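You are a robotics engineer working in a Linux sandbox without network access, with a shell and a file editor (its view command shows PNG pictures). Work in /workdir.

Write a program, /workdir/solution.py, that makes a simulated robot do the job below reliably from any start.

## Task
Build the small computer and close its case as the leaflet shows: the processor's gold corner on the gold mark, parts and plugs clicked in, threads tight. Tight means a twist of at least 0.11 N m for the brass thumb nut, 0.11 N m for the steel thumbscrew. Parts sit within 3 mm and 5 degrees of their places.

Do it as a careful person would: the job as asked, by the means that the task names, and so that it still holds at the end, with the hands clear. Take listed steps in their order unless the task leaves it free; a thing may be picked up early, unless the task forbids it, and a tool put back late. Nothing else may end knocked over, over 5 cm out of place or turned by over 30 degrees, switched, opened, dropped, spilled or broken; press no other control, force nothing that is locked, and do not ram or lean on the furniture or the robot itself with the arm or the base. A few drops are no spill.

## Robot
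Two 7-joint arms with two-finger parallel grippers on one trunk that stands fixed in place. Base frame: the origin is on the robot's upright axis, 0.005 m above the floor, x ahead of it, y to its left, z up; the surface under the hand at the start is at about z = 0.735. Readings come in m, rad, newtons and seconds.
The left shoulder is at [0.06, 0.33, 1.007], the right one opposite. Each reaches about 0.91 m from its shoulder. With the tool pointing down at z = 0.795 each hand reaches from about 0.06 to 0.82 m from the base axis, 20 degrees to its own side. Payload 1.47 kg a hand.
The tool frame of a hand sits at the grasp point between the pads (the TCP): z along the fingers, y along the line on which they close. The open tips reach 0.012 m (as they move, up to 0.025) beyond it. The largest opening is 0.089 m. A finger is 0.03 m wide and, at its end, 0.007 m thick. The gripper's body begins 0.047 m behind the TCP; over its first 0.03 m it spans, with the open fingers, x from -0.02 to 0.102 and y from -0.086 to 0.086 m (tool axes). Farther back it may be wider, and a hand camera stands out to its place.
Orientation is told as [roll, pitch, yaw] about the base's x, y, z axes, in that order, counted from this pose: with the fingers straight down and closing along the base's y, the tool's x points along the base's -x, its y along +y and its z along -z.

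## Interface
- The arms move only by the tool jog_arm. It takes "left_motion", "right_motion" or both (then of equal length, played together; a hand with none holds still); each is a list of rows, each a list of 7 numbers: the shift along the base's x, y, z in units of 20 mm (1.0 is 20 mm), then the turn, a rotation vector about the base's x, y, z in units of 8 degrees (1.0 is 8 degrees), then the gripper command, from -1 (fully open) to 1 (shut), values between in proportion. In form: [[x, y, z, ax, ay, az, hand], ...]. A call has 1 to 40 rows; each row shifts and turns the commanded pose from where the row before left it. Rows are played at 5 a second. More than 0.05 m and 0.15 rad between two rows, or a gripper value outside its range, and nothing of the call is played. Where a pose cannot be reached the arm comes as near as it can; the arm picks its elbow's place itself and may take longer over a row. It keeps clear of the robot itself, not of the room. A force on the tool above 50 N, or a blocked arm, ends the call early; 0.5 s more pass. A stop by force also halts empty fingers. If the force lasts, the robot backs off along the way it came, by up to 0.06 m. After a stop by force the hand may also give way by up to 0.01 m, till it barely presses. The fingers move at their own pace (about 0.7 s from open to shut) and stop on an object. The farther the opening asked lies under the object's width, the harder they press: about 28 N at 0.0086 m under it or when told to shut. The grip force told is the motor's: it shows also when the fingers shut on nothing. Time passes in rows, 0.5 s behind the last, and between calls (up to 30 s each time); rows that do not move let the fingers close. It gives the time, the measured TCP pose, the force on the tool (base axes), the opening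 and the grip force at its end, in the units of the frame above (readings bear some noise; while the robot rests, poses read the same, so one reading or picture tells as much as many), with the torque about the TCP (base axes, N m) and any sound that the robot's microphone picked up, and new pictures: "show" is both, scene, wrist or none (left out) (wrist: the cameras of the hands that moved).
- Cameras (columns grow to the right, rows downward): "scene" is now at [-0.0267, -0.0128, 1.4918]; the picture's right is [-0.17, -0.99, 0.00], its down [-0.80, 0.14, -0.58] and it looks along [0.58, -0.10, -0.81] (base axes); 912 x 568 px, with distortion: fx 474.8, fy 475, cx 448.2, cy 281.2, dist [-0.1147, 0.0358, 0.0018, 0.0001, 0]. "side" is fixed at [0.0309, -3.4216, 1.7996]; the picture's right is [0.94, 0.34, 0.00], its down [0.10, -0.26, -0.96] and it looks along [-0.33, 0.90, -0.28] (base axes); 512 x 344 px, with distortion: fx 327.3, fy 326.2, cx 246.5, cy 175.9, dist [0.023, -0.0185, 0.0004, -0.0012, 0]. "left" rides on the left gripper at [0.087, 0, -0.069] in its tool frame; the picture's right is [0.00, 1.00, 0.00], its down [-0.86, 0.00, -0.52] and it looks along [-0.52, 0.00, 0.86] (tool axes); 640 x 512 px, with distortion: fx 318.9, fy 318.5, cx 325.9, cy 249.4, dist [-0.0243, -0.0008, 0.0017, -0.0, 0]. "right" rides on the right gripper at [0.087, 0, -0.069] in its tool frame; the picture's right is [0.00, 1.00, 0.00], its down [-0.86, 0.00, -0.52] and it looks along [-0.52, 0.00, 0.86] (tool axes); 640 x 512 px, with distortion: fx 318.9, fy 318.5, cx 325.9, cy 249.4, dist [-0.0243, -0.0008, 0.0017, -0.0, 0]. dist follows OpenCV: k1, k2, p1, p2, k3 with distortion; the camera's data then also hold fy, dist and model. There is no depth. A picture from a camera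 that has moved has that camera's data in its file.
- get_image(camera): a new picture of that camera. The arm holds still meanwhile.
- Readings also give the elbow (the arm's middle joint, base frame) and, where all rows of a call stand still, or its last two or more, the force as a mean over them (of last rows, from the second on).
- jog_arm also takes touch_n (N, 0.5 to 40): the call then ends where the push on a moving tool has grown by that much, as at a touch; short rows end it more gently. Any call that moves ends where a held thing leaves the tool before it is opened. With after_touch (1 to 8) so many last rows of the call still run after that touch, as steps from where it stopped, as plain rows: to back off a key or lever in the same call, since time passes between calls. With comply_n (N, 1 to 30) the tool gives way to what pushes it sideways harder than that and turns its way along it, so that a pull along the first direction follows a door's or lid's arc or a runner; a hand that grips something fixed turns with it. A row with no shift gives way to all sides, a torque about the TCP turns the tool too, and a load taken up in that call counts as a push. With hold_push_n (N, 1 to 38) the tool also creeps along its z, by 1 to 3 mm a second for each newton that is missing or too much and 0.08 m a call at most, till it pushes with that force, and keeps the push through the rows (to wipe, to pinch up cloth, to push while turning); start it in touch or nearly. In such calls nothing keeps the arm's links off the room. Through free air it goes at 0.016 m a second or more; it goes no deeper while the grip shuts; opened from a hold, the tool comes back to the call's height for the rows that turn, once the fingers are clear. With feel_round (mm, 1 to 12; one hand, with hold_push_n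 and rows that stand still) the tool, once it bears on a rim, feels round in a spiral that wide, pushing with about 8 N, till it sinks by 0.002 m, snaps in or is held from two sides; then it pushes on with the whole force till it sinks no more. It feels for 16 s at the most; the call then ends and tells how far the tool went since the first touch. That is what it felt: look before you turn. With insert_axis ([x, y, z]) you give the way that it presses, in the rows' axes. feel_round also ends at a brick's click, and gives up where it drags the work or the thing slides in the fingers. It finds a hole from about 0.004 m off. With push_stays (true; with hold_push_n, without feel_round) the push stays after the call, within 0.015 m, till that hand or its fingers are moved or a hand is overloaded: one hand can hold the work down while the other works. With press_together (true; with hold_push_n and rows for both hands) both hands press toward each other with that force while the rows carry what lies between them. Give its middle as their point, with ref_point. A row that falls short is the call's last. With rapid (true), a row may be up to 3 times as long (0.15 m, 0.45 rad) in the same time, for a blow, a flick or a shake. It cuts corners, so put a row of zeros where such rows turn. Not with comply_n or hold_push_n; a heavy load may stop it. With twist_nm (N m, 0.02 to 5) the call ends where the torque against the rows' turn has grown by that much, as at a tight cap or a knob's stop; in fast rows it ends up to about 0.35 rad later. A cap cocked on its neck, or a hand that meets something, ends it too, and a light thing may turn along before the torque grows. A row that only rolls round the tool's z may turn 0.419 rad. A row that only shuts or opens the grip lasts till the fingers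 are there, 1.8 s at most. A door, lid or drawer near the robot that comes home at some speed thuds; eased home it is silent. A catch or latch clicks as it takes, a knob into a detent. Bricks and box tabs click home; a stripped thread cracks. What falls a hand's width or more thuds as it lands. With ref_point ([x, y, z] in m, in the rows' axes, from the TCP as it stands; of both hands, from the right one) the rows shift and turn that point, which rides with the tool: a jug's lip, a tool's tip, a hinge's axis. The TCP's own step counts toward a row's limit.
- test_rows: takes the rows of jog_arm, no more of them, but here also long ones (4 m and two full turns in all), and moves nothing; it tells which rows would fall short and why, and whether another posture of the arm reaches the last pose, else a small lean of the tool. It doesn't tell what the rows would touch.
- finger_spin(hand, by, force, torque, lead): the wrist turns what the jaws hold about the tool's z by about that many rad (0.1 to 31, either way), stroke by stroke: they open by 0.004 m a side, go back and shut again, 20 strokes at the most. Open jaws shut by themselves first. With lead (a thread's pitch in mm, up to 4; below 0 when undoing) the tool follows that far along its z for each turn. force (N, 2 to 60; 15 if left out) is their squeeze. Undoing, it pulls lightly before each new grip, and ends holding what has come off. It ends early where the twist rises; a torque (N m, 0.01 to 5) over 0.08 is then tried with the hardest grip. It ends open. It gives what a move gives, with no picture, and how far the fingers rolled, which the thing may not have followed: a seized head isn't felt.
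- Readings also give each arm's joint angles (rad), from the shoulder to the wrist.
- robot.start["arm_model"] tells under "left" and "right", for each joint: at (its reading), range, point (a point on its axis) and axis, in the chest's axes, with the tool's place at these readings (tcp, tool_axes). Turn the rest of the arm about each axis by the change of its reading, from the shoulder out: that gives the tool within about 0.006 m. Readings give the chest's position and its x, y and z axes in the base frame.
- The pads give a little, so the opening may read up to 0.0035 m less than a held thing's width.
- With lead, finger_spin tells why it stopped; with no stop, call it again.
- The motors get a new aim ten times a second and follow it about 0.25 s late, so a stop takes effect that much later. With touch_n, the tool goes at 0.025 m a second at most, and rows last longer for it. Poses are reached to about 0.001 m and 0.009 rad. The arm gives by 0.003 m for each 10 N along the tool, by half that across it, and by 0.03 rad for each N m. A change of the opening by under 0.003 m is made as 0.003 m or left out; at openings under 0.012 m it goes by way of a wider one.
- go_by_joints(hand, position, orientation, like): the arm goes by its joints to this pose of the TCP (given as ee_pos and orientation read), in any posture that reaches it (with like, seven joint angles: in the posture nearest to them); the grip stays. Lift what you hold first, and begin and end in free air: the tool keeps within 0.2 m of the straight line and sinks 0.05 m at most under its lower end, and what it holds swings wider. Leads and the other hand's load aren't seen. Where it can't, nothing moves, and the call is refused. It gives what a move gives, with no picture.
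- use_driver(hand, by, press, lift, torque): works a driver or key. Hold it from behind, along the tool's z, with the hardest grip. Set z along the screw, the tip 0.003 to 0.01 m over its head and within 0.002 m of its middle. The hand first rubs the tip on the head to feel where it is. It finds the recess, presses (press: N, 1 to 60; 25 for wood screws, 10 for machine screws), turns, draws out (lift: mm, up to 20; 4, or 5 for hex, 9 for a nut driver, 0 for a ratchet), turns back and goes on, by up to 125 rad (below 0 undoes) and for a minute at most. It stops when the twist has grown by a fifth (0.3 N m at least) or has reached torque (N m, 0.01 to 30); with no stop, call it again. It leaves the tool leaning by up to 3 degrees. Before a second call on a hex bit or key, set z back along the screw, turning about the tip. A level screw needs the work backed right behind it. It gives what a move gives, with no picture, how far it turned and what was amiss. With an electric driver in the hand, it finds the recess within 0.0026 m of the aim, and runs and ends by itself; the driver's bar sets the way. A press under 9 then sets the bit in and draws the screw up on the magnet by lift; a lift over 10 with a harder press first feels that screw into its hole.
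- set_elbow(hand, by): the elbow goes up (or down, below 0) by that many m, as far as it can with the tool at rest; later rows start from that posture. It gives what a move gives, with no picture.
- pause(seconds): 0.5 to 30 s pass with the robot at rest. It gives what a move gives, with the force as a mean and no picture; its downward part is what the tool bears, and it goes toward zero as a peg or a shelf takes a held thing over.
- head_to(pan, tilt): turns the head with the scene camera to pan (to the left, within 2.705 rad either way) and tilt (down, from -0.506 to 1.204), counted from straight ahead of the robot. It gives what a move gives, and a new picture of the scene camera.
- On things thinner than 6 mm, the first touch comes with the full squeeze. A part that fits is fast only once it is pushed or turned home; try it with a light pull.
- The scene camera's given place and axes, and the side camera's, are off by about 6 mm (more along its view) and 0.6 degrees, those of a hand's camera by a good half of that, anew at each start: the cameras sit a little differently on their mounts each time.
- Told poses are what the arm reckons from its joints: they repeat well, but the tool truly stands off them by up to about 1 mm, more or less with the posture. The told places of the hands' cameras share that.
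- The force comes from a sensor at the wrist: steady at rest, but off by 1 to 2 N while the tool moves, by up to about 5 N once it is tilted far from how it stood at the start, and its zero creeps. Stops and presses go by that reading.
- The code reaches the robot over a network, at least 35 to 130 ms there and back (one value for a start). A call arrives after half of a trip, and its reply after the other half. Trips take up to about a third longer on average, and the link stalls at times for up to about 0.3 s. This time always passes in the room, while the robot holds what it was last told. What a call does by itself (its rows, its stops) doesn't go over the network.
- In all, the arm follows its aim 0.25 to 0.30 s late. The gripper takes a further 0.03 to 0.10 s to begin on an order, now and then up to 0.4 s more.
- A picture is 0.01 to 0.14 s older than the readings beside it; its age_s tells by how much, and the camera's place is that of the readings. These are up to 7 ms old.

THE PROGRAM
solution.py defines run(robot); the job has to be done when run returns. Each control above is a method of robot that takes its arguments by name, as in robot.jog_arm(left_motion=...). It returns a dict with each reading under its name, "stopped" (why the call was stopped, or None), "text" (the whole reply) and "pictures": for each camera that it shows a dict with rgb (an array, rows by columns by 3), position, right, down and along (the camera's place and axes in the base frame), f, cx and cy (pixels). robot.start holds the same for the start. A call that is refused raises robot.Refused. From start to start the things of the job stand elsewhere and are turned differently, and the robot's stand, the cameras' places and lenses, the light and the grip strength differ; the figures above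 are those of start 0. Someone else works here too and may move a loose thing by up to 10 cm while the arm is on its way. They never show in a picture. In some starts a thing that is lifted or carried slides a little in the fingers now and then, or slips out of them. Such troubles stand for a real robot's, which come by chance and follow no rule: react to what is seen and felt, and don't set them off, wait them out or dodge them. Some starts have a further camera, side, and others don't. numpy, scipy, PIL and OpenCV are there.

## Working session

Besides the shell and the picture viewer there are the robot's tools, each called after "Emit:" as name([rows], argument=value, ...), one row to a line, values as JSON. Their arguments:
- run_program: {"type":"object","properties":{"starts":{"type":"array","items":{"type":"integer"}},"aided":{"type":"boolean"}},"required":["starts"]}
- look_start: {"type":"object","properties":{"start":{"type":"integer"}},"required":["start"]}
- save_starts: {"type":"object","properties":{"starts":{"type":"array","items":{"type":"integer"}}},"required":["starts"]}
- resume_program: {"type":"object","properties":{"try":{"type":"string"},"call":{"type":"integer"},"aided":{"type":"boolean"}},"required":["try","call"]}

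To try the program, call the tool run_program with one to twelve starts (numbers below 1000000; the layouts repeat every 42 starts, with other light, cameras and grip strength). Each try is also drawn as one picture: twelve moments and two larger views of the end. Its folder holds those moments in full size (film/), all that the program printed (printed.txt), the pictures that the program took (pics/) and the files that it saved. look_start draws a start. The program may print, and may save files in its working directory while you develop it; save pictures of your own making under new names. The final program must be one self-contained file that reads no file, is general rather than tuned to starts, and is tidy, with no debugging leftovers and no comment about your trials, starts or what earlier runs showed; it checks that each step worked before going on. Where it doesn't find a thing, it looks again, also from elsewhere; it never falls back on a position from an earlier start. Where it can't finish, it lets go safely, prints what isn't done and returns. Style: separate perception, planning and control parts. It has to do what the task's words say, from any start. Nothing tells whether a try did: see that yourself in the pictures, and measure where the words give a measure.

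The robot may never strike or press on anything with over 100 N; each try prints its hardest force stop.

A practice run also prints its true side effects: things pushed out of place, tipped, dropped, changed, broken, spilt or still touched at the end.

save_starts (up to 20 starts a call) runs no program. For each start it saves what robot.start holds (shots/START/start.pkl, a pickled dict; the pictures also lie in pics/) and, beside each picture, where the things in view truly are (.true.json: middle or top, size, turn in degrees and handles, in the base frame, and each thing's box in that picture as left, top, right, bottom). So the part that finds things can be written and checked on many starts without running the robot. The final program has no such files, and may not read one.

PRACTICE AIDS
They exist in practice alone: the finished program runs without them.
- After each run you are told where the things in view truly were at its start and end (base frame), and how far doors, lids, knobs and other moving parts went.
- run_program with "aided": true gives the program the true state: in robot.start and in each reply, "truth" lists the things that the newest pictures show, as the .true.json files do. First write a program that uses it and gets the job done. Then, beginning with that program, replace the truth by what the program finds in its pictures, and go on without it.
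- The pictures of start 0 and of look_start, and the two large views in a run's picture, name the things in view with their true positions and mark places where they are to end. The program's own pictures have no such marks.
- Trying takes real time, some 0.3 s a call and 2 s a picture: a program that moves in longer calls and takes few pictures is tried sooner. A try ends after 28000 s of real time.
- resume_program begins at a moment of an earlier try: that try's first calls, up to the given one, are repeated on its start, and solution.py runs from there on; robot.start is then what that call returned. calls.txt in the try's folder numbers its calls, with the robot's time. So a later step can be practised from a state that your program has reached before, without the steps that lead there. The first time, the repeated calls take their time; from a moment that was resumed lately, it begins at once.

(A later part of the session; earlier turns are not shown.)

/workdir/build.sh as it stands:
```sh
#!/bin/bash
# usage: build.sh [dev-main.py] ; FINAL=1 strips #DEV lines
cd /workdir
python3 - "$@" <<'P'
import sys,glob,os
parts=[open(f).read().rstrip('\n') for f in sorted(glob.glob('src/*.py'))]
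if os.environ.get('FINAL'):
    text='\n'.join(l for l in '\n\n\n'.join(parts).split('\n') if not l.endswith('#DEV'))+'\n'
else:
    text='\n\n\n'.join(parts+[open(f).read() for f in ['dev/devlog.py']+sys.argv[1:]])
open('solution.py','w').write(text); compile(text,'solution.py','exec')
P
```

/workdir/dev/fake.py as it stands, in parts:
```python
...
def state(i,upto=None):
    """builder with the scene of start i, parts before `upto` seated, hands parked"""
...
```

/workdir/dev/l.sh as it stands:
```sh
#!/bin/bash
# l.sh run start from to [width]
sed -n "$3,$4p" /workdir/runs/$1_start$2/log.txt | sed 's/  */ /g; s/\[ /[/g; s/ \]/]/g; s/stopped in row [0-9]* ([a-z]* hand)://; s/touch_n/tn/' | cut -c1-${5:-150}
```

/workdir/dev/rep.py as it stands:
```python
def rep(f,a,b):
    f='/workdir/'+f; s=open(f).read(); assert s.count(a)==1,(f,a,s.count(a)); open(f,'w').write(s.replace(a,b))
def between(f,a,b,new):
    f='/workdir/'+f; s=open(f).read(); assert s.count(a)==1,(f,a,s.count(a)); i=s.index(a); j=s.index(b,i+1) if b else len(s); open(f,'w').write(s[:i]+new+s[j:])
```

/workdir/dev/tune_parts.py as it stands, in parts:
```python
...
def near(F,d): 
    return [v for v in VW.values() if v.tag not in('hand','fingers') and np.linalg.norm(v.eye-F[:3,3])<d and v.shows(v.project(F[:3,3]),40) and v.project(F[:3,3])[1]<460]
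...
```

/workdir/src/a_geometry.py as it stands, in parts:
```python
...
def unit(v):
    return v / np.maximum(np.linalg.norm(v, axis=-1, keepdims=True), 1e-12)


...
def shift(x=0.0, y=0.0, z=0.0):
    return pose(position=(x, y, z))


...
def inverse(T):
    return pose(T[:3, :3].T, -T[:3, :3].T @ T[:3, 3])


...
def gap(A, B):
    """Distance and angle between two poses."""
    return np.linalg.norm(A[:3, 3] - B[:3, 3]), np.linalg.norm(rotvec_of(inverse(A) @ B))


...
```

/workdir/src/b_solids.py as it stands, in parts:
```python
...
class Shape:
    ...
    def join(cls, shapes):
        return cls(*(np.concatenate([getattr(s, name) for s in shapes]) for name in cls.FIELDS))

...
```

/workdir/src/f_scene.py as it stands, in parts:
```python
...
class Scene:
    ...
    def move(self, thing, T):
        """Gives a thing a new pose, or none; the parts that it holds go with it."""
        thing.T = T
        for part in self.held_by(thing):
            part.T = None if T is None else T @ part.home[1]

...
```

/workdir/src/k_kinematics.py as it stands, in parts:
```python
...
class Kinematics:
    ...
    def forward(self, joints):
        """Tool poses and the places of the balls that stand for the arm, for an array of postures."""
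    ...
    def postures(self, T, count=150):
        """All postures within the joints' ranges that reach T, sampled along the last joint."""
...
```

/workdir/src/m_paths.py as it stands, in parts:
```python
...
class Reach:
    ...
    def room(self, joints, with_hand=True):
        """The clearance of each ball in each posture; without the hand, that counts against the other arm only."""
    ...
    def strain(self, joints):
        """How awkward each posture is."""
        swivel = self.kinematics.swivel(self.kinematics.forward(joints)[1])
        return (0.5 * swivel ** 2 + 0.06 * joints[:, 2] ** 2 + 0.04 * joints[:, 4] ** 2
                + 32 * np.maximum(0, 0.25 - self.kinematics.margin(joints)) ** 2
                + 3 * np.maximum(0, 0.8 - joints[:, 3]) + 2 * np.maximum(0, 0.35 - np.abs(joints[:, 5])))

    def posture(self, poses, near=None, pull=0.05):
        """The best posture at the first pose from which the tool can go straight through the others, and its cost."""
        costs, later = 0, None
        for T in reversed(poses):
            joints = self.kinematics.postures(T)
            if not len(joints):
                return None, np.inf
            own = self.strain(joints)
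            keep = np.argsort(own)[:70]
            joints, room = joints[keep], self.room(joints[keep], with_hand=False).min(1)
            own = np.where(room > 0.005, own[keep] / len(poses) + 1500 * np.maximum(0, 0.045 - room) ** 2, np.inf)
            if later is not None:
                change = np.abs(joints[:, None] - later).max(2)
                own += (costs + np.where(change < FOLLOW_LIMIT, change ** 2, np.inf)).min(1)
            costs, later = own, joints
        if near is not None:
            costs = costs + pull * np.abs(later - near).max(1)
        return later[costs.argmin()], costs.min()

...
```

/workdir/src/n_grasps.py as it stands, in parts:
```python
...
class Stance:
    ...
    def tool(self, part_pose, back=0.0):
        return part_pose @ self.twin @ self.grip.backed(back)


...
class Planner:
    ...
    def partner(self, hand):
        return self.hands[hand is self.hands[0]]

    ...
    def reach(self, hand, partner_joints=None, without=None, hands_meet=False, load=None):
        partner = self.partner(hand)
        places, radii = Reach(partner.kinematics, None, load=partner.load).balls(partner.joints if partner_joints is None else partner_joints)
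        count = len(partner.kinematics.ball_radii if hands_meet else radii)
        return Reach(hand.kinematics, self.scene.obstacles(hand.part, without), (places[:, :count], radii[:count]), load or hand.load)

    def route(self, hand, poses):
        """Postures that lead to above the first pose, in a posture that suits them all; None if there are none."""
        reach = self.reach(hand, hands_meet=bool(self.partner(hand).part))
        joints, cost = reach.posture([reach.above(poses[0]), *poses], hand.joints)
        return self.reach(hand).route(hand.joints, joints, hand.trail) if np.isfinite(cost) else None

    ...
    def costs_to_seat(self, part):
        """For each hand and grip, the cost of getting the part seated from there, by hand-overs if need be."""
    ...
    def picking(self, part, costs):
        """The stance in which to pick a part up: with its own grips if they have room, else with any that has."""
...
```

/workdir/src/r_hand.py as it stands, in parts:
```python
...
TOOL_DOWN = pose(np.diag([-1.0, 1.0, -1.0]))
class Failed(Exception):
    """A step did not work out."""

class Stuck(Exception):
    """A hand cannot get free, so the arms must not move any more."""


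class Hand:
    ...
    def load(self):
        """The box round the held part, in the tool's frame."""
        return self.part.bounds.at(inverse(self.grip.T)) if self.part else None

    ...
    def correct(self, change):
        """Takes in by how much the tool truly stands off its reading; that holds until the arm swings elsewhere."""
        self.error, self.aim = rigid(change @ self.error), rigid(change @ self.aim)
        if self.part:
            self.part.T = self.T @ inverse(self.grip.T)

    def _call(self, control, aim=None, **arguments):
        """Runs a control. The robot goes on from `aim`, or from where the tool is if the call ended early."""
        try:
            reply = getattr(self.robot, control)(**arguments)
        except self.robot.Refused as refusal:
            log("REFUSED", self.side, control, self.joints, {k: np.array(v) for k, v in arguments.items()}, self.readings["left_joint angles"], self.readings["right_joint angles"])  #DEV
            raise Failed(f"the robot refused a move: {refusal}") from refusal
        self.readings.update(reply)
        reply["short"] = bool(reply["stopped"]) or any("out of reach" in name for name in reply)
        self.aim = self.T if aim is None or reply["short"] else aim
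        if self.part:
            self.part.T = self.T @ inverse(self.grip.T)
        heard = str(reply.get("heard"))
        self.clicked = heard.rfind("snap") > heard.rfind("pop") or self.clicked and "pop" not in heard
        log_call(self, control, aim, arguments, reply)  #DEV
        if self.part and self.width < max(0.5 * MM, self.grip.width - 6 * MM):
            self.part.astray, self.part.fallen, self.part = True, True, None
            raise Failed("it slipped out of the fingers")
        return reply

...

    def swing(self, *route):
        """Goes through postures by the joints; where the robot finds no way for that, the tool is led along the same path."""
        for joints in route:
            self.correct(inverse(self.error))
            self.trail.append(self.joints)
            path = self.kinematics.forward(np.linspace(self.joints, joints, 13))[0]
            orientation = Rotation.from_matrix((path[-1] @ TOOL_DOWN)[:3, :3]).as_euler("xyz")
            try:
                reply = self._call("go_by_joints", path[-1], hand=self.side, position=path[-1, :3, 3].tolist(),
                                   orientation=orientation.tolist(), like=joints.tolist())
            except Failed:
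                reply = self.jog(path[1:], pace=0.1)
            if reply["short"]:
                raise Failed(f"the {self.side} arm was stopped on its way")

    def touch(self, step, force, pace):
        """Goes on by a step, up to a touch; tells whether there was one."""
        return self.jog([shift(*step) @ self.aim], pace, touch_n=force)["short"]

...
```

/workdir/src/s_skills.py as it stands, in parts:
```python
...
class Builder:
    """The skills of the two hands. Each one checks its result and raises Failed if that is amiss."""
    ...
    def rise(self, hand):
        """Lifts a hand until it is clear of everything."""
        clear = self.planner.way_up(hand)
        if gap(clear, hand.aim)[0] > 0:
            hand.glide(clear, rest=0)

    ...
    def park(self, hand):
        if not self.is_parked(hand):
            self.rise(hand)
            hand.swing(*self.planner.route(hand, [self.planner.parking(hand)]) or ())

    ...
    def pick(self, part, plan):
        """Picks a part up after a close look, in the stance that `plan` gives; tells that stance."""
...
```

```bash
cd /workdir && sed -n 66,70p runs/018_start29/calls.txt | cut -c1-260; dev/l.sh 018 26 871 873 400 | grep -v REFUSED; dev/l.sh 018 26 895 895 400; dev/l.sh 018 27 1440 1463 330 | grep -v "REFUSED\|^$"; grep -h -o "'hardest press[^}]*" runs/018*/log.txt | sort | uniq -c; grep -l "hardest press" runs/018*/log.txt
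```

```text
66 145.9 s jog_arm
67 147.2 s go_by_joints
68 154.0 s jog_arm
69 156.1 s jog_arm
70 157.1 s jog_arm
 #612 t=1279.9 L jog p [463.9 125.6 976.8] err [-20. -28.5 -10.7] F [-0.3 -0.6 -1.2] w 11.6  the arm was blocked (forearm on something outside) {'the left forearm leant on something, up to 41 N': '', 'hardest press of base, trunk or arm so far': '40 N'}
FAILED <run_path>.Failed: the left arm was stopped on its way
 #630 t=1316.2 R jog p [455.6 106.9 847.4] err [0.1 0.2 0.7] F [0.3 1.5 1.] w 8.0 {'hardest press of base, trunk or arm so far': '40 N'}
 #1010 t=1908.9 L jog p [279.5 -379.3 780.4] err [0.4 1. -0.1] F [-0.2 0. -0.3] w 23.7 
 #1011 t=1912.0 L jog {'tn': 7} p [266.1 -376. 833.5] err [-0.2 0.7 -0.4] F [-0.3 0.2 -0.1] w 23.7 
 pick right 0 cost 1.26 width 17.4 open 35.3 [532. -441.5 890.5 -179.9 0. -3.8]
 #1012 t=1925.3 R jog p [399.7 -430.5 1129.8] err [-0.3 -0.5 -0.2] F [0.6 1. 0.4] w 34.9 
 #1013 t=1929.7 R jog p [465.8 -459.8 963.2] err [-0.4 -0.7 0.5] F [0.6 1.9 0.2] w 34.9 
 #1014 t=1930.8 R jog p [466.5 -460.2 955.] err [-65.4 -18.6 9.5] F [0.1 1.7 -0.6] w 34.9  the arm was blocked (arm near the other arm) 
FAILED <run_path>.Failed: the right arm was stopped on its way
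PART hood cpu 169
 #1015 t=1932.4 L go_ p [316.7 -269.2 960.4] err [0.3 -0.4 1.4] F [-0.1 0.3 0.1] w 23.7 
 #1016 t=1935.7 L go_ p [399.9 340.1 1130.7] err [-0.1 0.1 0.7] F [0. 0.3 -0.1] w 23.7 
 #1017 t=1937.0 R jog p [467.1 -460.4 956.8] err [0.6 -0.2 1.8] F [0.6 1.8 0.4] w 0.0 
 #1018 t=1939.4 R go_ p [487.3 -650.8 1139.3] err [-0.4 -0.3 0.] F [-0.3 0.6 1.2] w 0.0 
 #1019 t=1941.7 R go_ p [186.9 -442.5 987.1] err [-0.6 -0.2 0.1] F [1.1 0.3 0.5] w 0.0 
 #1021 t=1943.9 R go_ p [304. -295.7 1209.1] err [-0.1 0.2 0.6] F [0.9 0.3 0.3] w 0.0 
 #1022 t=1948.5 R jog p [193.7 -303. 1005.8] err [6.2 0.6 18.8] F [1. 0.4 0.2] w 0.0 {'right hand out of reach, approached as far as the arm can': "row 19 (row 19: the arm would meet the robot's body; short by 0.007 m and 0.017 rad)"}
FAILED <run_path>.Failed: the right arm was stopped on its way
PART hood cpu 169
 #1023 t=1950.3 R go_ p [187.6 -442.6 987.6] err [0.1 -0.3 0.6] F [0.9 0.6 0.2] w 0.0 
 #1025 t=1952.3 R go_ p [193.3 -302.8 1006.] err [-0.5 0.2 0.3] F [1.2 0.3 0.4] w 0.0 
 #1026 t=1956.3 R jog p [189.4 -303.2 997.2] err [1.9 0.4 10.2] F [1.2 0.7 0.3] w 0.0 
    171 'hardest press of base, trunk or arm so far': '40 N'
      1 'hardest press of base, trunk or arm so far': '40 N', 'UNLIKE': [-0.18, 0.0, 0.18, -0.0, -0.03, 0.0, 0.02]
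      1 'hardest press of base, trunk or arm so far': '40 N', 'UNLIKE': [0.23, -0.01, -0.23, -0.0, 0.0, 0.01, -0.0]
runs/018_start26/log.txt
```

```bash
cd /workdir && cat > /tmp/t.py <<'E'
exec(open('/workdir/dev/lab.py').read()); exec(open('/workdir/dev/fake.py').read())
log=lambda *a:None
R=pickle.load(open('/tmp/ref.pkl','rb')); St={}
last=None
for N,side,q,like,o in R:
    if N not in St: St[N]=state(N)
    B=St[N][0]; h=B.hands[side=='right']; K=h.kinematics
    T=K.forward(np.linspace(q,like,31))[0]; p=T[:,:3,3]; tilt=np.degrees(np.arccos(-T[:,2,2]))
    d=unit(p[-1]-p[0]); s=np.clip((p-p[0])@d,0,np.linalg.norm(p[-1]-p[0])); off=np.linalg.norm(p-p[0]-s[:,None]*d,axis=1).max()
    ang=lambda a,b:gap(a,b)[1]
    det=max(ang(T[0],t)+ang(t,T[-1]) for t in T)-ang(T[0],T[-1])
    za=lambda a,b:np.arccos(np.clip(a[:3,2]@b[:3,2],-1,1))
    print(N,side[0],'off %.2f sink %.3f rise %.2f len %.2f'%(off,p[[0,-1],2].min()-p[:,2].min(),p[:,2].max()-p[[0,-1],2].max(),np.linalg.norm(p[-1]-p[0])),'tilt %d %d %d'%(tilt[0],tilt.max(),tilt[-1]),'turn %.1f det %.2f'%(ang(T[0],T[-1]),det),'zdet %.2f'%(max(za(T[0],t)+za(t,T[-1]) for t in T)-za(T[0],T[-1])),'j6 %.1f %.1f'%(q[5],like[5]))
E
python3 /tmp/t.py
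```

```text
23 l off 0.05 sink 0.007 rise 0.00 len 0.29 tilt 7 56 56 turn 1.5 det 0.03 zdet 0.13 j6 -0.9 0.3
23 r off 0.13 sink 0.000 rise 0.00 len 0.73 tilt 154 154 23 turn 2.3 det 0.20 zdet 0.10 j6 -0.9 -1.3
24 l off 0.05 sink 0.000 rise 0.00 len 0.32 tilt 0 57 57 turn 1.9 det 0.07 zdet 0.07 j6 -1.0 -0.1
24 l off 0.10 sink 0.000 rise 0.10 len 0.21 tilt 56 68 0 turn 1.9 det 0.32 zdet 0.43 j6 -0.4 0.9
24 l off 0.46 sink 0.000 rise 0.41 len 0.15 tilt 0 85 0 turn 0.0 det 2.98 zdet 2.96 j6 -1.4 0.8
24 l off 0.05 sink 0.000 rise 0.02 len 0.17 tilt 108 115 106 turn 0.4 det 0.07 zdet 0.10 j6 -0.6 -0.0
24 l off 0.08 sink 0.000 rise 0.00 len 0.20 tilt 75 75 23 turn 0.9 det 0.12 zdet 0.12 j6 -0.2 0.7
24 l off 0.05 sink 0.000 rise 0.00 len 0.35 tilt 53 73 73 turn 0.8 det 0.06 zdet 0.05 j6 -0.6 0.0
24 l off 0.12 sink 0.000 rise 0.00 len 0.46 tilt 73 73 0 turn 1.3 det 0.39 zdet 0.35 j6 0.0 1.3
24 l off 0.06 sink 0.000 rise 0.00 len 0.53 tilt 0 76 76 turn 2.0 det 0.22 zdet 0.04 j6 -1.2 0.0
24 l off 0.21 sink 0.000 rise 0.20 len 0.53 tilt 75 95 0 turn 1.9 det 0.84 zdet 0.69 j6 -0.5 1.3
24 l off 0.08 sink 0.000 rise 0.00 len 0.48 tilt 0 74 74 turn 2.7 det 0.16 zdet 0.00 j6 -0.9 -0.2
24 l off 0.06 sink 0.000 rise 0.05 len 0.20 tilt 75 93 67 turn 3.1 det 0.22 zdet 0.64 j6 -0.5 0.6
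24 r off 0.02 sink 0.000 rise 0.00 len 0.30 tilt 55 55 0 turn 1.6 det 0.03 zdet 0.00 j6 1.4 1.3
25 l off 0.08 sink 0.000 rise 0.00 len 0.21 tilt 35 48 44 turn 1.7 det 0.04 zdet 0.22 j6 0.4 -0.8
26 l off 0.11 sink 0.010 rise 0.00 len 0.39 tilt 0 62 62 turn 3.1 det 0.02 zdet 0.23 j6 -1.2 0.0
26 l off 0.10 sink 0.000 rise 0.00 len 0.25 tilt 63 63 0 turn 3.1 det 0.19 zdet 0.29 j6 -0.0 1.2
26 r off 0.08 sink 0.002 rise 0.00 len 0.26 tilt 16 61 61 turn 2.8 det 0.72 zdet 0.11 j6 -0.7 -0.7
26 r off 0.08 sink 0.000 rise 0.00 len 0.34 tilt 61 66 51 turn 2.8 det 0.71 zdet 0.09 j6 -0.7 -0.6
26 l off 0.11 sink 0.013 rise 0.00 len 0.31 tilt 25 57 55 turn 1.4 det 0.87 zdet 0.65 j6 2.1 1.6
26 r off 0.06 sink 0.000 rise 0.00 len 0.22 tilt 18 45 45 turn 0.9 det 0.04 zdet 0.13 j6 0.8 -0.4
27 r off 0.13 sink 0.000 rise 0.01 len 0.21 tilt 53 53 17 turn 1.7 det 0.16 zdet 0.48 j6 -0.8 0.8
27 r off 0.01 sink 0.000 rise 0.00 len 0.18 tilt 0 24 20 turn 0.4 det 0.14 zdet 0.13 j6 1.6 1.4
27 r off 0.07 sink 0.061 rise 0.00 len 0.07 tilt 21 23 0 turn 0.5 det 0.08 zdet 0.09 j6 1.4 1.2
27 r off 0.01 sink 0.000 rise 0.00 len 0.25 tilt 20 23 23 turn 0.6 det 0.00 zdet 0.03 j6 -1.5 -1.2
27 r off 0.00 sink 0.000 rise 0.00 len 0.02 tilt 22 23 23 turn 0.1 det 0.00 zdet 0.00 j6 -1.3 -1.2
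28 l off 0.06 sink 0.006 rise 0.00 len 0.29 tilt 0 49 45 turn 2.0 det 0.09 zdet 0.21 j6 -0.9 0.2
28 r off 0.05 sink 0.001 rise 0.00 len 0.16 tilt 7 45 45 turn 3.0 det 0.01 zdet 0.23 j6 1.3 0.5
28 l off 0.10 sink 0.009 rise 0.00 len 0.27 tilt 0 50 38 turn 0.8 det 0.41 zdet 0.45 j6 -0.9 0.7
28 r off 0.09 sink 0.000 rise 0.00 len 0.26 tilt 53 54 17 turn 1.1 det 4.28 zdet 0.28 j6 -0.5 1.2
29 l off 0.10 sink 0.009 rise 0.01 len 0.20 tilt 0 46 38 turn 0.7 det 0.50 zdet 0.49 j6 -0.9 0.3
29 l off 0.12 sink 0.024 rise 0.00 len 0.11 tilt 38 42 0 turn 0.7 det 0.25 zdet 0.23 j6 -0.7 0.8
30 l off 0.08 sink 0.014 rise 0.00 len 0.34 tilt 0 68 68 turn 1.8 det 0.08 zdet 0.18 j6 -1.4 -0.1
30 l off 0.10 sink 0.000 rise 0.00 len 0.26 tilt 68 68 0 turn 2.0 det 0.06 zdet 0.20 j6 -0.2 1.1
30 r off 0.03 sink 0.002 rise 0.00 len 0.05 tilt 52 54 54 turn 1.0 det 0.00 zdet 0.01 j6 -0.7 0.6
30 l off 0.06 sink 0.000 rise 0.00 len 0.31 tilt 0 42 31 turn 0.8 det 0.36 zdet 0.38 j6 -1.2 0.2
30 l off 0.12 sink 0.030 rise 0.00 len 0.24 tilt 31 34 0 turn 0.7 det 0.32 zdet 0.18 j6 -0.7 0.7
30 l off 0.07 sink 0.021 rise 0.00 len 0.40 tilt 0 67 67 turn 1.2 det 0.16 zdet 0.09 j6 -1.4 0.0
30 l off 0.05 sink 0.000 rise 0.00 len 0.50 tilt 0 76 76 turn 1.3 det 0.17 zdet 0.06 j6 -1.3 -0.0
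30 l off 0.17 sink 0.000 rise 0.17 len 0.48 tilt 76 93 0 turn 1.3 det 0.76 zdet 0.59 j6 -0.4 1.2
30 l off 0.07 sink 0.000 rise 0.00 len 0.44 tilt 81 131 131 turn 1.0 det 0.04 zdet 0.03 j6 -1.0 -0.5
30 l off 0.11 sink 0.000 rise 0.05 len 0.25 tilt 131 145 127 turn 0.6 det 0.14 zdet 0.19 j6 -0.5 0.1
30 l off 0.05 sink 0.000 rise 0.00 len 0.16 tilt 58 67 57 turn 1.4 det 0.02 zdet 0.15 j6 -0.2 0.7
30 r off 0.06 sink 0.013 rise 0.00 len 0.42 tilt 0 72 72 turn 1.8 det 0.12 zdet 0.13 j6 -1.3 -0.4
31 l off 0.02 sink 0.013 rise 0.00 len 0.08 tilt 25 45 45 turn 1.5 det 0.03 zdet 0.02 j6 0.2 -0.6
31 r off 0.04 sink 0.027 rise 0.00 len 0.09 tilt 82 82 41 turn 1.9 det 0.09 zdet 0.02 j6 -1.2 0.2
31 r off 0.15 sink 0.000 rise 0.06 len 0.15 tilt 41 70 0 turn 2.1 det 0.50 zdet 0.99 j6 -0.9 1.0
31 r off 0.09 sink 0.000 rise 0.03 len 0.34 tilt 70 97 76 turn 0.5 det 0.51 zdet 0.50 j6 -0.6 0.4
31 l off 0.02 sink 0.003 rise 0.00 len 0.14 tilt 28 53 53 turn 0.7 det 0.08 zdet 0.07 j6 0.2 -0.7
```

```bash
cd /workdir && cat > /tmp/t.py <<'E'
exec(open('/workdir/dev/lab.py').read()); exec(open('/workdir/dev/fake.py').read())
log=lambda *a:None
for N,name in ((29,'proc'),(24,'cooler'),(24,'middle disk'),(30,'rear disk'),(28,'sink')):
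    B,S,P,p=state(N,name); st=P.picking(p,P.costs_to_seat(p)); h=st.hand; r=P.reach(h); T=st.tool(p.T)
    Q=h.kinematics.postures(T); s=r.strain(Q); room=r.room(Q,False)
    for sel in (Q[:,5]>0,Q[:,5]<0):
        c=np.where(sel,s+1500*np.maximum(0,.045-room.min(1))**2,99); i=c.argmin()
        print(N,name,h.side,Q[i],'strain %.2f cost %.2f room %.3f ball %d'%(s[i],c[i],room[i].min(),room[i].argmin()))
E
python3 /tmp/t.py
```

```text
29 proc left [ 1.65 -0.79 -1.5   2.75 -1.15  0.89  1.25] strain 1.20 cost 1.20 room 0.097 ball 10
29 proc left [-0.19  0.32  0.63  2.32  2.79 -0.58 -2.32] strain 0.35 cost 0.35 room 0.097 ball 10
24 cooler left [-1.88 -1.44  1.51  2.66 -1.69 -1.48 -1.37] strain 1.45 cost 99.00 room 0.091 ball 3
24 cooler left [-0.69  0.23  0.85  2.48  2.79 -0.54  0.47] strain 0.37 cost 0.37 room 0.093 ball 10
24 middle disk left [-1.77 -1.62  1.2   2.85  1.23  1.72  0.43] strain 3.38 cost 3.38 room 0.073 ball 4
24 middle disk left [ 0.97 -0.26 -1.33  2.5   2.76 -0.74 -1.29] strain 0.45 cost 0.45 room 0.049 ball 4
30 rear disk left [ 0.64 -0.93 -1.04  2.85 -0.89  1.09 -1.13] strain 2.42 cost 2.47 room 0.039 ball 4
30 rear disk left [-2.02 -0.34  1.5   2.45 -2.65 -0.78  0.76] strain 0.48 cost 0.48 room 0.103 ball 10
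28 sink left [ 1.29 -0.92 -1.45  2.79 -1.21  1.    0.14] strain 1.75 cost 1.75 room 0.070 ball 4
28 sink left [ 0.62  0.28 -0.7   2.38 -2.8  -0.57  2.07] strain 0.36 cost 0.36 room 0.097 ball 10
```

```bash
cd /workdir && cat > dev/exp_ref.py <<'E'
def run(robot):
    N=int(os.getcwd().split('start')[-1]); B=Builder(robot); M,F=pickle.load(open('/workdir/known/%d.pkl'%N,'rb')); S=B.scene; P=B.planner
    for h in B.hands: h.mount[:]=M[h.side]
    for t,T in zip(S.things,F): t.T=T
    for h in B.hands: B.park(h)
    R=[r for r in pickle.load(open('/workdir/dev/ref.pkl','rb')) if r[0]==N]
    R=[R[i] for i in {24:[0,5,7],30:[0,2,3],28:[0,1,3],25:[0],29:[0],31:[0,4]}[N]]
    def raw(h,q):
        T=h.kinematics.forward(q)[0][0]
        try:
            r=h._call('go_by_joints',T,hand=h.side,position=T[:3,3].tolist(),orientation=Rotation.from_matrix((T@TOOL_DOWN)[:3,:3]).as_euler('xyz').tolist(),like=q.tolist())
            return '%.2f'%np.abs(h.joints-q).max()
        except Failed as e: return 'X'
    def pieces(h,q,n):
        o=[]
        for j in np.linspace(h.joints,q,n+1)[1:]:
            o.append(raw(h,j))
        return o
    def to(h,q):
        r=P.reach(h).route(h.joints,q,h.trail)
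        for j in r or []:
            for n in (1,2,4,8):
                if pieces(h,j,n)[-1]!='X': break
            else: return False
        return bool(r)
    for load in (0,1):
        for side in ('left','right'):
            h=B.hands[side=='right']; cases=[r for r in R if r[1]==side]
            if not cases: continue
            B.park(P.partner(h))
            if load:
                p=S.parts[5 if side=='left' else 0]; c={k:(v if k[0] is h else np.inf) for k,v in P.costs_to_seat(p).items()}
                B.pick(p,lambda:P.picking(p,c)); B.rise(h)
            for _,_,q,like,_ in cases:
                T=shift(z=0.04)@h.kinematics.forward(q)[0][0]; Q=h.kinematics.postures(T); q=Q[np.abs(Q-q).max(1).argmin()]
                if not to(h,q): print(load,side,'cannot get to start'); continue
                o=[]
                for n in (1,2,4,8):
                    o.append(' '.join(pieces(h,like,n)))
                    if o[-1][-1]!='X': break
                print(load,side,like.round(1),o)
E
cp /tmp/ref.pkl dev/ref.pkl; ./build.sh dev/exp_ref.py
```

```text
(no output)
```

Emit:
run_program(starts=[24,28,30])

```text
start 24: the program ran to its end; ended at 85 s after 47 calls; force stops 0; side effects: mini sink is still touched; picture: runs/019_start24/film.png
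truly, at the start (base frame, m): black case hood middle [0.614, -0.364, 0.81], turned -177.0 degrees; square processor middle [0.325, 0.111, 0.753], turned -78.0 degrees; low fan cooler middle [0.321, 0.317, 0.754], turned -89.0 degrees; blue memory module middle [0.44, 0.514, 0.756], turned -73.0 degrees; blue memory module middle [0.451, 0.478, 0.756], turned -73.0 degrees; green network card middle [0.467, 0.431, 0.777], turned -73.0 degrees; red sound card middle [0.481, 0.388, 0.777], turned -73.0 degrees; solid-state disk middle [0.309, 0.469, 0.789], turned -70.0 degrees; solid-state disk middle [0.272, 0.455, 0.789], turned -70.0 degrees; solid-state disk middle [0.234, 0.442, 0.789], turned -70.0 degrees; clock cell middle [0.336, 0.055, 0.748], turned -78.0 degrees; brass thumb nut middle [0.27, 0.071, 0.74], turned 77.0 degrees; brass thumb nut middle [0.407, -0.192, 0.742], turned -148.0 degrees; orange heat sink middle [0.322, 0.238, 0.744], turned -71.0 degrees; white case fan middle [0.578, 0.293, 0.747], turned -174.0 degrees; black power plug middle [0.608, -0.098, 0.786], turned 102.0 degrees
truly, at the end (base frame, m): black case hood middle [0.614, -0.364, 0.81], turned -177.0 degrees; square processor middle [0.325, 0.111, 0.753], turned -78.0 degrees; low fan cooler middle [0.321, 0.317, 0.754], turned -89.0 degrees; blue memory module middle [0.44, 0.514, 0.756], turned -73.0 degrees; blue memory module middle [0.451, 0.478, 0.756], turned -73.0 degrees; green network card middle [0.467, 0.431, 0.777], turned -73.0 degrees; red sound card middle [0.481, 0.388, 0.777], turned -73.0 degrees; solid-state disk middle [0.309, 0.469, 0.789], turned -70.0 degrees; solid-state disk middle [0.272, 0.455, 0.789], turned -70.0 degrees; clock cell middle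 [0.336, 0.055, 0.748], turned -78.0 degrees; brass thumb nut middle [0.27, 0.071, 0.74], turned 77.0 degrees; brass thumb nut middle [0.407, -0.192, 0.742], turned -148.0 degrees; orange heat sink middle [0.727, 0.285, 1.243], turned -83.0 degrees; white case fan middle [0.578, 0.293, 0.747], turned -174.0 degrees; black power plug middle [0.608, -0.098, 0.786], turned 102.0 degrees; red data plug middle [0.558, -0.109, 0.785], turned 156.0 degrees
0 left [-0.6 -0.4  0.7  2.4 -1.3 -0.  -0.1] ['0.03']
0 left [ 0.6  0.  -0.3  1.8  1.4  0.   0.6] ['0.03']
0 left [-0.5 -0.   0.5  1.8 -1.4  0.   1.7] ['0.06']
1 left [-0.6 -0.4  0.7  2.4 -1.3 -0.  -0.1] ['X', '0.03 X', '0.02 0.02 0.01 0.01']
1 left [ 0.6  0.  -0.3  1.8  1.4  0.   0.6] ['X', '0.11 X', '0.07 0.07 0.07 0.09']
1 left [-0.5 -0.   0.5  1.8 -1.4  0.   1.7] ['X', '0.01 X', '0.02 0.07 0.05 0.07']

start 28: the program ran to its end; ended at 93 s after 48 calls; force stops 0; side effects: mini processor is still touched; mini sink is still touched; picture: runs/019_start28/film.png
truly, at the start (base frame, m): black case hood middle [0.566, -0.413, 0.825], turned -109.0 degrees; square processor middle [0.307, 0.108, 0.767], turned -87.0 degrees; low fan cooler middle [0.368, 0.418, 0.769], turned -78.0 degrees; blue memory module middle [0.522, 0.582, 0.771], turned -85.0 degrees; blue memory module middle [0.526, 0.544, 0.771], turned -85.0 degrees; green network card middle [0.532, 0.496, 0.792], turned -85.0 degrees; red sound card middle [0.536, 0.45, 0.792], turned -85.0 degrees; solid-state disk middle [0.385, 0.524, 0.804], turned -108.0 degrees; solid-state disk middle [0.347, 0.537, 0.804], turned -108.0 degrees; solid-state disk middle [0.309, 0.549, 0.804], turned -108.0 degrees; clock cell middle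 [0.31, 0.051, 0.763], turned -87.0 degrees; brass thumb nut middle [0.292, 0.185, 0.756], turned 98.0 degrees; brass thumb nut middle [0.282, 0.282, 0.756], turned -7.0 degrees; orange heat sink middle [0.346, 0.321, 0.759], turned -132.0 degrees; white case fan middle [0.576, 0.339, 0.761], turned 21.0 degrees; black power plug middle [0.549, -0.052, 0.8], turned 91.0 degrees
truly, at the end (base frame, m): black case hood middle [0.566, -0.413, 0.825], turned -109.0 degrees; square processor middle [0.576, 0.123, 1.011], turned -88.0 degrees; low fan cooler middle [0.368, 0.418, 0.769], turned -78.0 degrees; blue memory module middle [0.522, 0.582, 0.771], turned -85.0 degrees; blue memory module middle [0.526, 0.544, 0.771], turned -85.0 degrees; green network card middle [0.532, 0.496, 0.792], turned -85.0 degrees; red sound card middle [0.536, 0.45, 0.792], turned -85.0 degrees; solid-state disk middle [0.385, 0.524, 0.804], turned -108.0 degrees; solid-state disk middle [0.347, 0.537, 0.804], turned -108.0 degrees; solid-state disk middle [0.309, 0.549, 0.804], turned -108.0 degrees; clock cell middle [0.31, 0.051, 0.763], turned -87.0 degrees; brass thumb nut middle [0.292, 0.185, 0.756], turned 98.0 degrees; brass thumb nut middle [0.282, 0.282, 0.756], turned -7.0 degrees; orange heat sink middle [0.4, 0.34, 1.107], turned -90.0 degrees; white case fan middle [0.576, 0.339, 0.761], turned 21.0 degrees; black power plug middle [0.549, -0.052, 0.8], turned 91.0 degrees
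0 left [ 0.6 -0.2 -0.5  2.4 -1.1  0.2  0.1] ['0.04']
0 right cannot get to start
0 right [ 0.8  0.6  0.   1.1 -0.2  1.2 -2.3] ['0.02']
1 left [ 0.6 -0.2 -0.5  2.4 -1.1  0.2  0.1] ['X', '0.09 X', '0.09 0.04 0.03 0.05']
1 right [ 1.   0.6 -0.1  1.6  1.3  0.5  1.5] ['X', '0.02 0.01']
1 right [ 0.8  0.6  0.   1.1 -0.2  1.2 -2.3] ['X', 'X X', '0.00 0.02 0.06 0.08']

start 30: the program ran to its end; ended at 104 s after 63 calls; force stops 0; side effects: mini processor is still touched; mini sink is still touched; picture: runs/019_start30/film.png
truly, at the start (base frame, m): black case hood middle [0.678, -0.297, 0.812], turned -178.0 degrees; square processor middle [0.321, 0.14, 0.754], turned -87.0 degrees; low fan cooler middle [0.359, 0.325, 0.756], turned -87.0 degrees; blue memory module middle [0.588, 0.439, 0.758], turned -104.0 degrees; blue memory module middle [0.579, 0.402, 0.758], turned -104.0 degrees; green network card middle [0.569, 0.354, 0.779], turned -104.0 degrees; red sound card middle [0.558, 0.309, 0.779], turned -104.0 degrees; solid-state disk middle [0.39, 0.419, 0.791], turned -85.0 degrees; solid-state disk middle [0.351, 0.416, 0.791], turned -85.0 degrees; solid-state disk middle [0.311, 0.413, 0.791], turned -85.0 degrees; clock cell middle [0.325, 0.083, 0.75], turned -87.0 degrees; brass thumb nut middle [0.272, -0.11, 0.741], turned 76.0 degrees; brass thumb nut middle [0.35, 0.042, 0.746], turned -133.0 degrees; orange heat sink middle [0.275, 0.497, 0.746], turned 32.0 degrees; white case fan middle [0.391, 0.251, 0.748], turned -19.0 degrees; black power plug middle [0.571, -0.109, 0.788], turned 93.0 degrees
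truly, at the end (base frame, m): black case hood middle [0.678, -0.297, 0.812], turned -178.0 degrees; square processor middle [0.441, 0.226, 0.904], turned -79.0 degrees; low fan cooler middle [0.359, 0.325, 0.756], turned -87.0 degrees; blue memory module middle [0.588, 0.439, 0.758], turned -104.0 degrees; blue memory module middle [0.579, 0.402, 0.758], turned -104.0 degrees; green network card middle [0.569, 0.354, 0.779], turned -104.0 degrees; red sound card middle [0.558, 0.309, 0.779], turned -104.0 degrees; solid-state disk middle [0.39, 0.419, 0.791], turned -85.0 degrees; solid-state disk middle [0.351, 0.416, 0.791], turned -85.0 degrees; solid-state disk middle [0.311, 0.413, 0.791], turned -85.0 degrees; clock cell middle [0.325, 0.083, 0.75], turned -87.0 degrees; brass thumb nut middle [0.272, -0.11, 0.741], turned 76.0 degrees; brass thumb nut middle [0.35, 0.042, 0.746], turned -133.0 degrees; orange heat sink middle [0.401, 0.341, 1.108], turned -90.0 degrees; white case fan middle [0.391, 0.251, 0.748], turned -19.0 degrees; steel thumbscrew middle [0.409, -0.193, 0.745], turned -166.0 degrees
0 left [ 0.7  0.2 -0.3  1.8 -1.5 -0.1 -1.2] ['0.03']
0 left [ 0.7 -0.1 -0.8  2.5 -0.7  0.2 -3. ] ['0.01']
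0 right [ 0.8  0.4  0.4  1.9 -1.7  0.6 -0.7] ['0.00']
1 left [ 0.7  0.2 -0.3  1.8 -1.5 -0.1 -1.2] ['X', '0.02 X', '0.04 0.10 0.04 0.04']
1 left [ 0.7 -0.1 -0.8  2.5 -0.7  0.2 -3. ] ['X', '0.04 X', '0.03 0.09 0.02 0.01']
1 right [ 0.8  0.4  0.4  1.9 -1.7  0.6 -0.7] ['0.01']
```

```bash
cd /workdir && cat > /tmp/ed.py <<'E'
exec(open('/workdir/dev/rep.py').read())
f='src/r_hand.py'
between(f,'    def swing(self','    def touch(self','''    def swing(self, *route, halvings=4):
        """Goes through postures by the joints. With a load the robot refuses some wide swings; those are made in halves."""
        for joints in route:
            self.correct(inverse(self.error))
            start, T = self.joints, self.kinematics.forward(joints)[0][0]
            orientation = Rotation.from_matrix((T @ TOOL_DOWN)[:3, :3]).as_euler("xyz")
            try:
                if self._call("go_by_joints", T, hand=self.side, position=T[:3, 3].tolist(),
                              orientation=orientation.tolist(), like=joints.tolist())["short"]:
                    raise Failed(f"the {self.side} arm was stopped on its way")
                self.trail.append(start)
            except Refusal:
                if not halvings:
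                    raise
                self.swing((start + joints) / 2, joints, halvings=halvings - 1)

''')
rep(f,'''class Stuck(Exception):''','''class Refusal(Failed):
    """The robot would not make a move."""


class Stuck(Exception):''')
rep(f,'raise Failed(f"the robot refused','raise Refusal(f"the robot refused')
rep('src/m_paths.py','costs = costs + pull * np.abs(later - near).max(1)','costs = costs + pull * np.abs(later - near).max(1) + 0.3 * (later[:, 5] * near[5] < 0)')
E
python3 /tmp/ed.py; dev/l.sh 018 23 1205 1272 130 | grep -v "go_ p"
```

```text
 wiggled 1.2 [-0.88 0.57 3.75 -0.04 0.19 0.14] [0. 0.02 -0.05]
 #863 t=1568.8 L jog p [492.7 -29.1 798.8] err [-0.3 0.2 0.3] F [-0.1 -4.4 0.8] w 11.2 
 #864 t=1570.2 L jog p [492.7 -29.2 798.5] err [1.6 -0.6 4.9] F [-0.6 -3.7 7.4] w 11.2 
 pressed 7 [-0.5 -0.4 6.9] [0.04 0.1 -0.07] sank 0.3 over floor 5.8 False
 #865 t=1571.6 L jog p [492.9 -29.3 798.4] err [3.4 -1.5 8.7] F [0.7 -2.8 12.2] w 11.2 
 pressed 12 [0.8 0.5 11.7] [0.07 -0.08 -0.13] sank 0.1 over floor 5.7 False
 #866 t=1573.0 L jog p [492.9 -29.3 798.4] err [4.1 -3.4 12.7] F [0. -3. 17.8] w 11.2 
 pressed 17 [0.1 0.3 17.3] [-0.01 0. -0.25] sank 0.0 over floor 5.7 False
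 #867 t=1574.4 L jog p [492.9 -29.3 798.4] err [5.2 -4.8 16.4] F [0.5 -3.2 21.6] w 11.2 
 pressed 22 [0.6 0.1 21.1] [0.05 0.1 -0.16] sank 0.0 over floor 5.7 False
 #868 t=1576.0 L jog p [492.2 -28.8 798.4] err [-0.7 0.5 0.] F [-0.3 -4.1 0.7] w 11.2 
 FELT power plug [-1.62 0.95 3.66 -0.2 0.14 -0.04]
 #869 t=1577.4 L jog p [492.1 -29.3 798.3] err [1.2 -1. 5.] F [-0.3 -3.8 7.1] w 11.2 
 pressed 7 [-0.2 -0.5 6.6] [0. 0.03 -0.07] sank 0.1 over floor 5.9 False
 #870 t=1578.8 L jog p [492.3 -29.3 798.2] err [2.9 -1.8 9.] F [1.4 -2.8 12.3] w 11.2 
 pressed 12 [1.5 0.5 11.8] [0.06 0.07 -0.1] sank 0.1 over floor 5.8 False
 #871 t=1580.2 L jog p [492.2 -29.2 798.2] err [3.1 -3.7 12.7] F [1.3 -3.9 16.2] w 11.2 
 pressed 17 [1.4 -0.6 15.7] [0.08 0.13 -0.06] sank -0.0 over floor 5.8 False
 #872 t=1581.6 L jog p [492.7 -29.7 797.8] err [4.4 -5.5 16.7] F [1. -4.2 22.3] w 11.2 
 pressed 22 [1.1 -0.9 21.8] [0.07 0.15 -0.2] sank 0.4 over floor 5.4 False
 #873 t=1582.8 L jog p [493.1 -29.5 796.8] err [5.5 -6. 19.2] F [1.8 -4.6 24.8] w 11.2 
 pressed 27 [1.9 -1.3 24.3] [0.08 0.07 -0.32] sank 1.0 over floor 4.4 False
 #874 t=1584.2 L jog p [493.8 -29.9 794.9] err [7.2 -7.6 22.4] F [3.5 -6. 27.8] w 11.2 
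 pressed 32 [3.6 -2.7 27.3] [-0.01 0. -0.16] sank 1.9 over floor 2.5 False
 #875 t=1585.4 L jog p [494. -29.9 793.7] err [6.8 -7.3 23.3] F [1. -4.6 31.] w 11.2 
 pressed 32 [1.1 -1.3 30.5] [0. -0.11 -0.12] sank 1.2 over floor 1.3 False
 #876 t=1586.6 L jog p [494. -30. 793.7] err [6.8 -6.9 23.8] F [-0.1 -2.7 32.5] w 11.2 
 pressed 32 [0. 0.6 32.] [0.02 -0.14 -0.14] sank 0.0 over floor 1.3 False
 #877 t=1588.0 L jog p [494. -30. 793.6] err [7.9 -8.6 27.7] F [-0.8 -3.6 36.9] w 11.2 
 pressed 37 [-0.7 -0.3 36.4] [0.04 -0.47 -0.08] sank 0.1 over floor 1.2 False
 #878 t=1589.4 L jog p [494.1 -29.9 792.4] err [9.9 -9.5 30.9] F [0.3 -2.4 41.1] w 11.2 
 pressed 42 [0.4 0.9 40.6] [0.03 -0.43 -0.18] sank 1.2 over floor -0.0 False
 #879 t=1591.4 L jog p [493.6 -29.9 792.6] err [-0.5 -0. 0.2] F [-0.9 -4.5 1.] w 11.2 
 follow power plug near 0.27 far 0.31 c 0.29 n 186 moved [-1.26 0.19 0.82 -0.12 5.32 0.45]
 #882 t=1593.5 L jog p [493.6 -30.4 794.1] err [-0.5 -0.5 1.7] F [-1. -2. 1.3] w 17.5 
 #883 t=1595.1 L jog {'tn': 7} p [473.9 -29.8 795.4] err [-0.2 1.1 0.] F [2.1 -3.8 0.3] w 17.3 
 #884 t=1598.5 L jog {'tn': 4} p [473.4 -29.8 854.5] err [-0.7 1.1 -0.9] F [0.1 -1.8 -0.6] w 17.5 
 anchor 0.39 1432 [0.27 -0.17 -0.43 0.06 -0.06 -0.13] 0.59 990 [-0.01 0.04 -0.06 -0.02 -0.01 -0.01]
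 swept [([482, 19], 0.21)]
search case (0.44 s0.53 c0.52 n3227 [482. 19.])
 anchor 0.47 1428 [0.08 0.03 -0.28 0.06 0.07 -0.] 0.59 986 [-0.18 0.12 0.02 -0.04 0. -0.02]
 follow power plug near 0.37 far 0.38 c 0.36 n 263 moved [0.92 0.94 -1.09 -1.49 -0.7 -0.56]
 RESULT power plug [1.16 0.41 -1.08 -1.52 -0.63 -0.56]
 #887 t=1604.0 L jog p [473.4 -28.4 875.2] err [-0.4 2.3 -0.5] F [-0.5 -0.3 0.8] w 16.8 
 #888 t=1605.0 L jog p [473.3 -28.8 875.3] err [-0.5 1.9 -0.4] F [-0.4 -0.3 0.6] w 0.0 
 #891 t=1611.2 L jog p [485.7 -29.6 820.6] err [-0.5 0.4 0.2] F [-0.3 -0.6 0.6] w 0.0 
 #892 t=1613.6 L jog {'tn': 3} p [485.7 -29.9 805.4] err [-0.5 0.1 -0.] F [-0.4 -0.4 0.7] w 0.0 
 top at [0.53 0.16 3.02 -0. -0.23 -0.06]
 #893 t=1615.0 L jog p [484.5 -29.7 804.1] err [-0. -1.2 3.8] F [-1.8 0.2 7.7] w 0.0 
 pressed 7 [-1.5 0.8 7.1] [-0.27 -0.1 -0.07] sank 1.3 over floor 5.7 False
 #894 t=1616.2 L jog p [484.4 -29.7 804.] err [0.8 -1.6 4.2] F [-1.7 0.1 7.8] w 0.0 
 pressed 7 [-1.4 0.7 7.2] [-0.26 -0.09 -0.07] sank 0.1 over floor 5.6 False
 #895 t=1617.6 L jog p [482.8 -29.2 803.6] err [1.2 -2.3 7.8] F [-3.2 1.2 12.1] w 0.0 
 pressed 12 [-2.9 1.8 11.5] [-0.52 -0.2 -0.13] sank 0.4 over floor 5.2 False
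 #896 t=1619.0 L jog p [480.2 -28.5 802.1] err [1.6 -3.6 11.5] F [-5.4 2.2 17.8] w 0.0 
 pressed 17 [-5.1 2.8 17.2] [-0.81 -0.31 -0.22] sank 1.5 over floor 3.7 False
 #897 t=1620.2 L jog p [476.3 -26.9 800.] err [0.7 -3.2 11.1] F [-6.7 3.1 18.9] w 0.0 
 pressed 17 [-6.4 3.7 18.3] [-0.9 -0.35 -0.29] sank 2.1 over floor 1.6 False
 #898 t=1621.6 L jog p [472.5 -25.6 798.5] err [0.4 -3.3 11.] F [-8. 3.9 19.] w 0.0 
 pressed 17 [-7.7 4.5 18.4] [-0.95 -0.42 -0.35] sank 1.5 over floor 0.1 False
 #899 t=1623.0 L jog p [466.4 -21.6 793.7] err [-1.4 -1. 8.1] F [-9.1 4.9 16.1] w 0.0 
 pressed 17 [-8.8 5.5 15.5] [-0.84 -0.44 -0.42] sank 4.8 over floor -4.7 False
 #900 t=1624.4 L jog p [466.3 -21.3 793.2] err [-0.1 0.3 -0.5] F [-0.4 -0.5 0.4] w 0.0 
 #901 t=1626.0 L jog p [465.8 -21.8 823.] err [-0.6 -0.2 -0.7] F [-0.3 -0.5 0.5] w 0.0 
FAILED <run_path>.Failed: the power plug is not fast in its seat
PART power plug cpu 140
```

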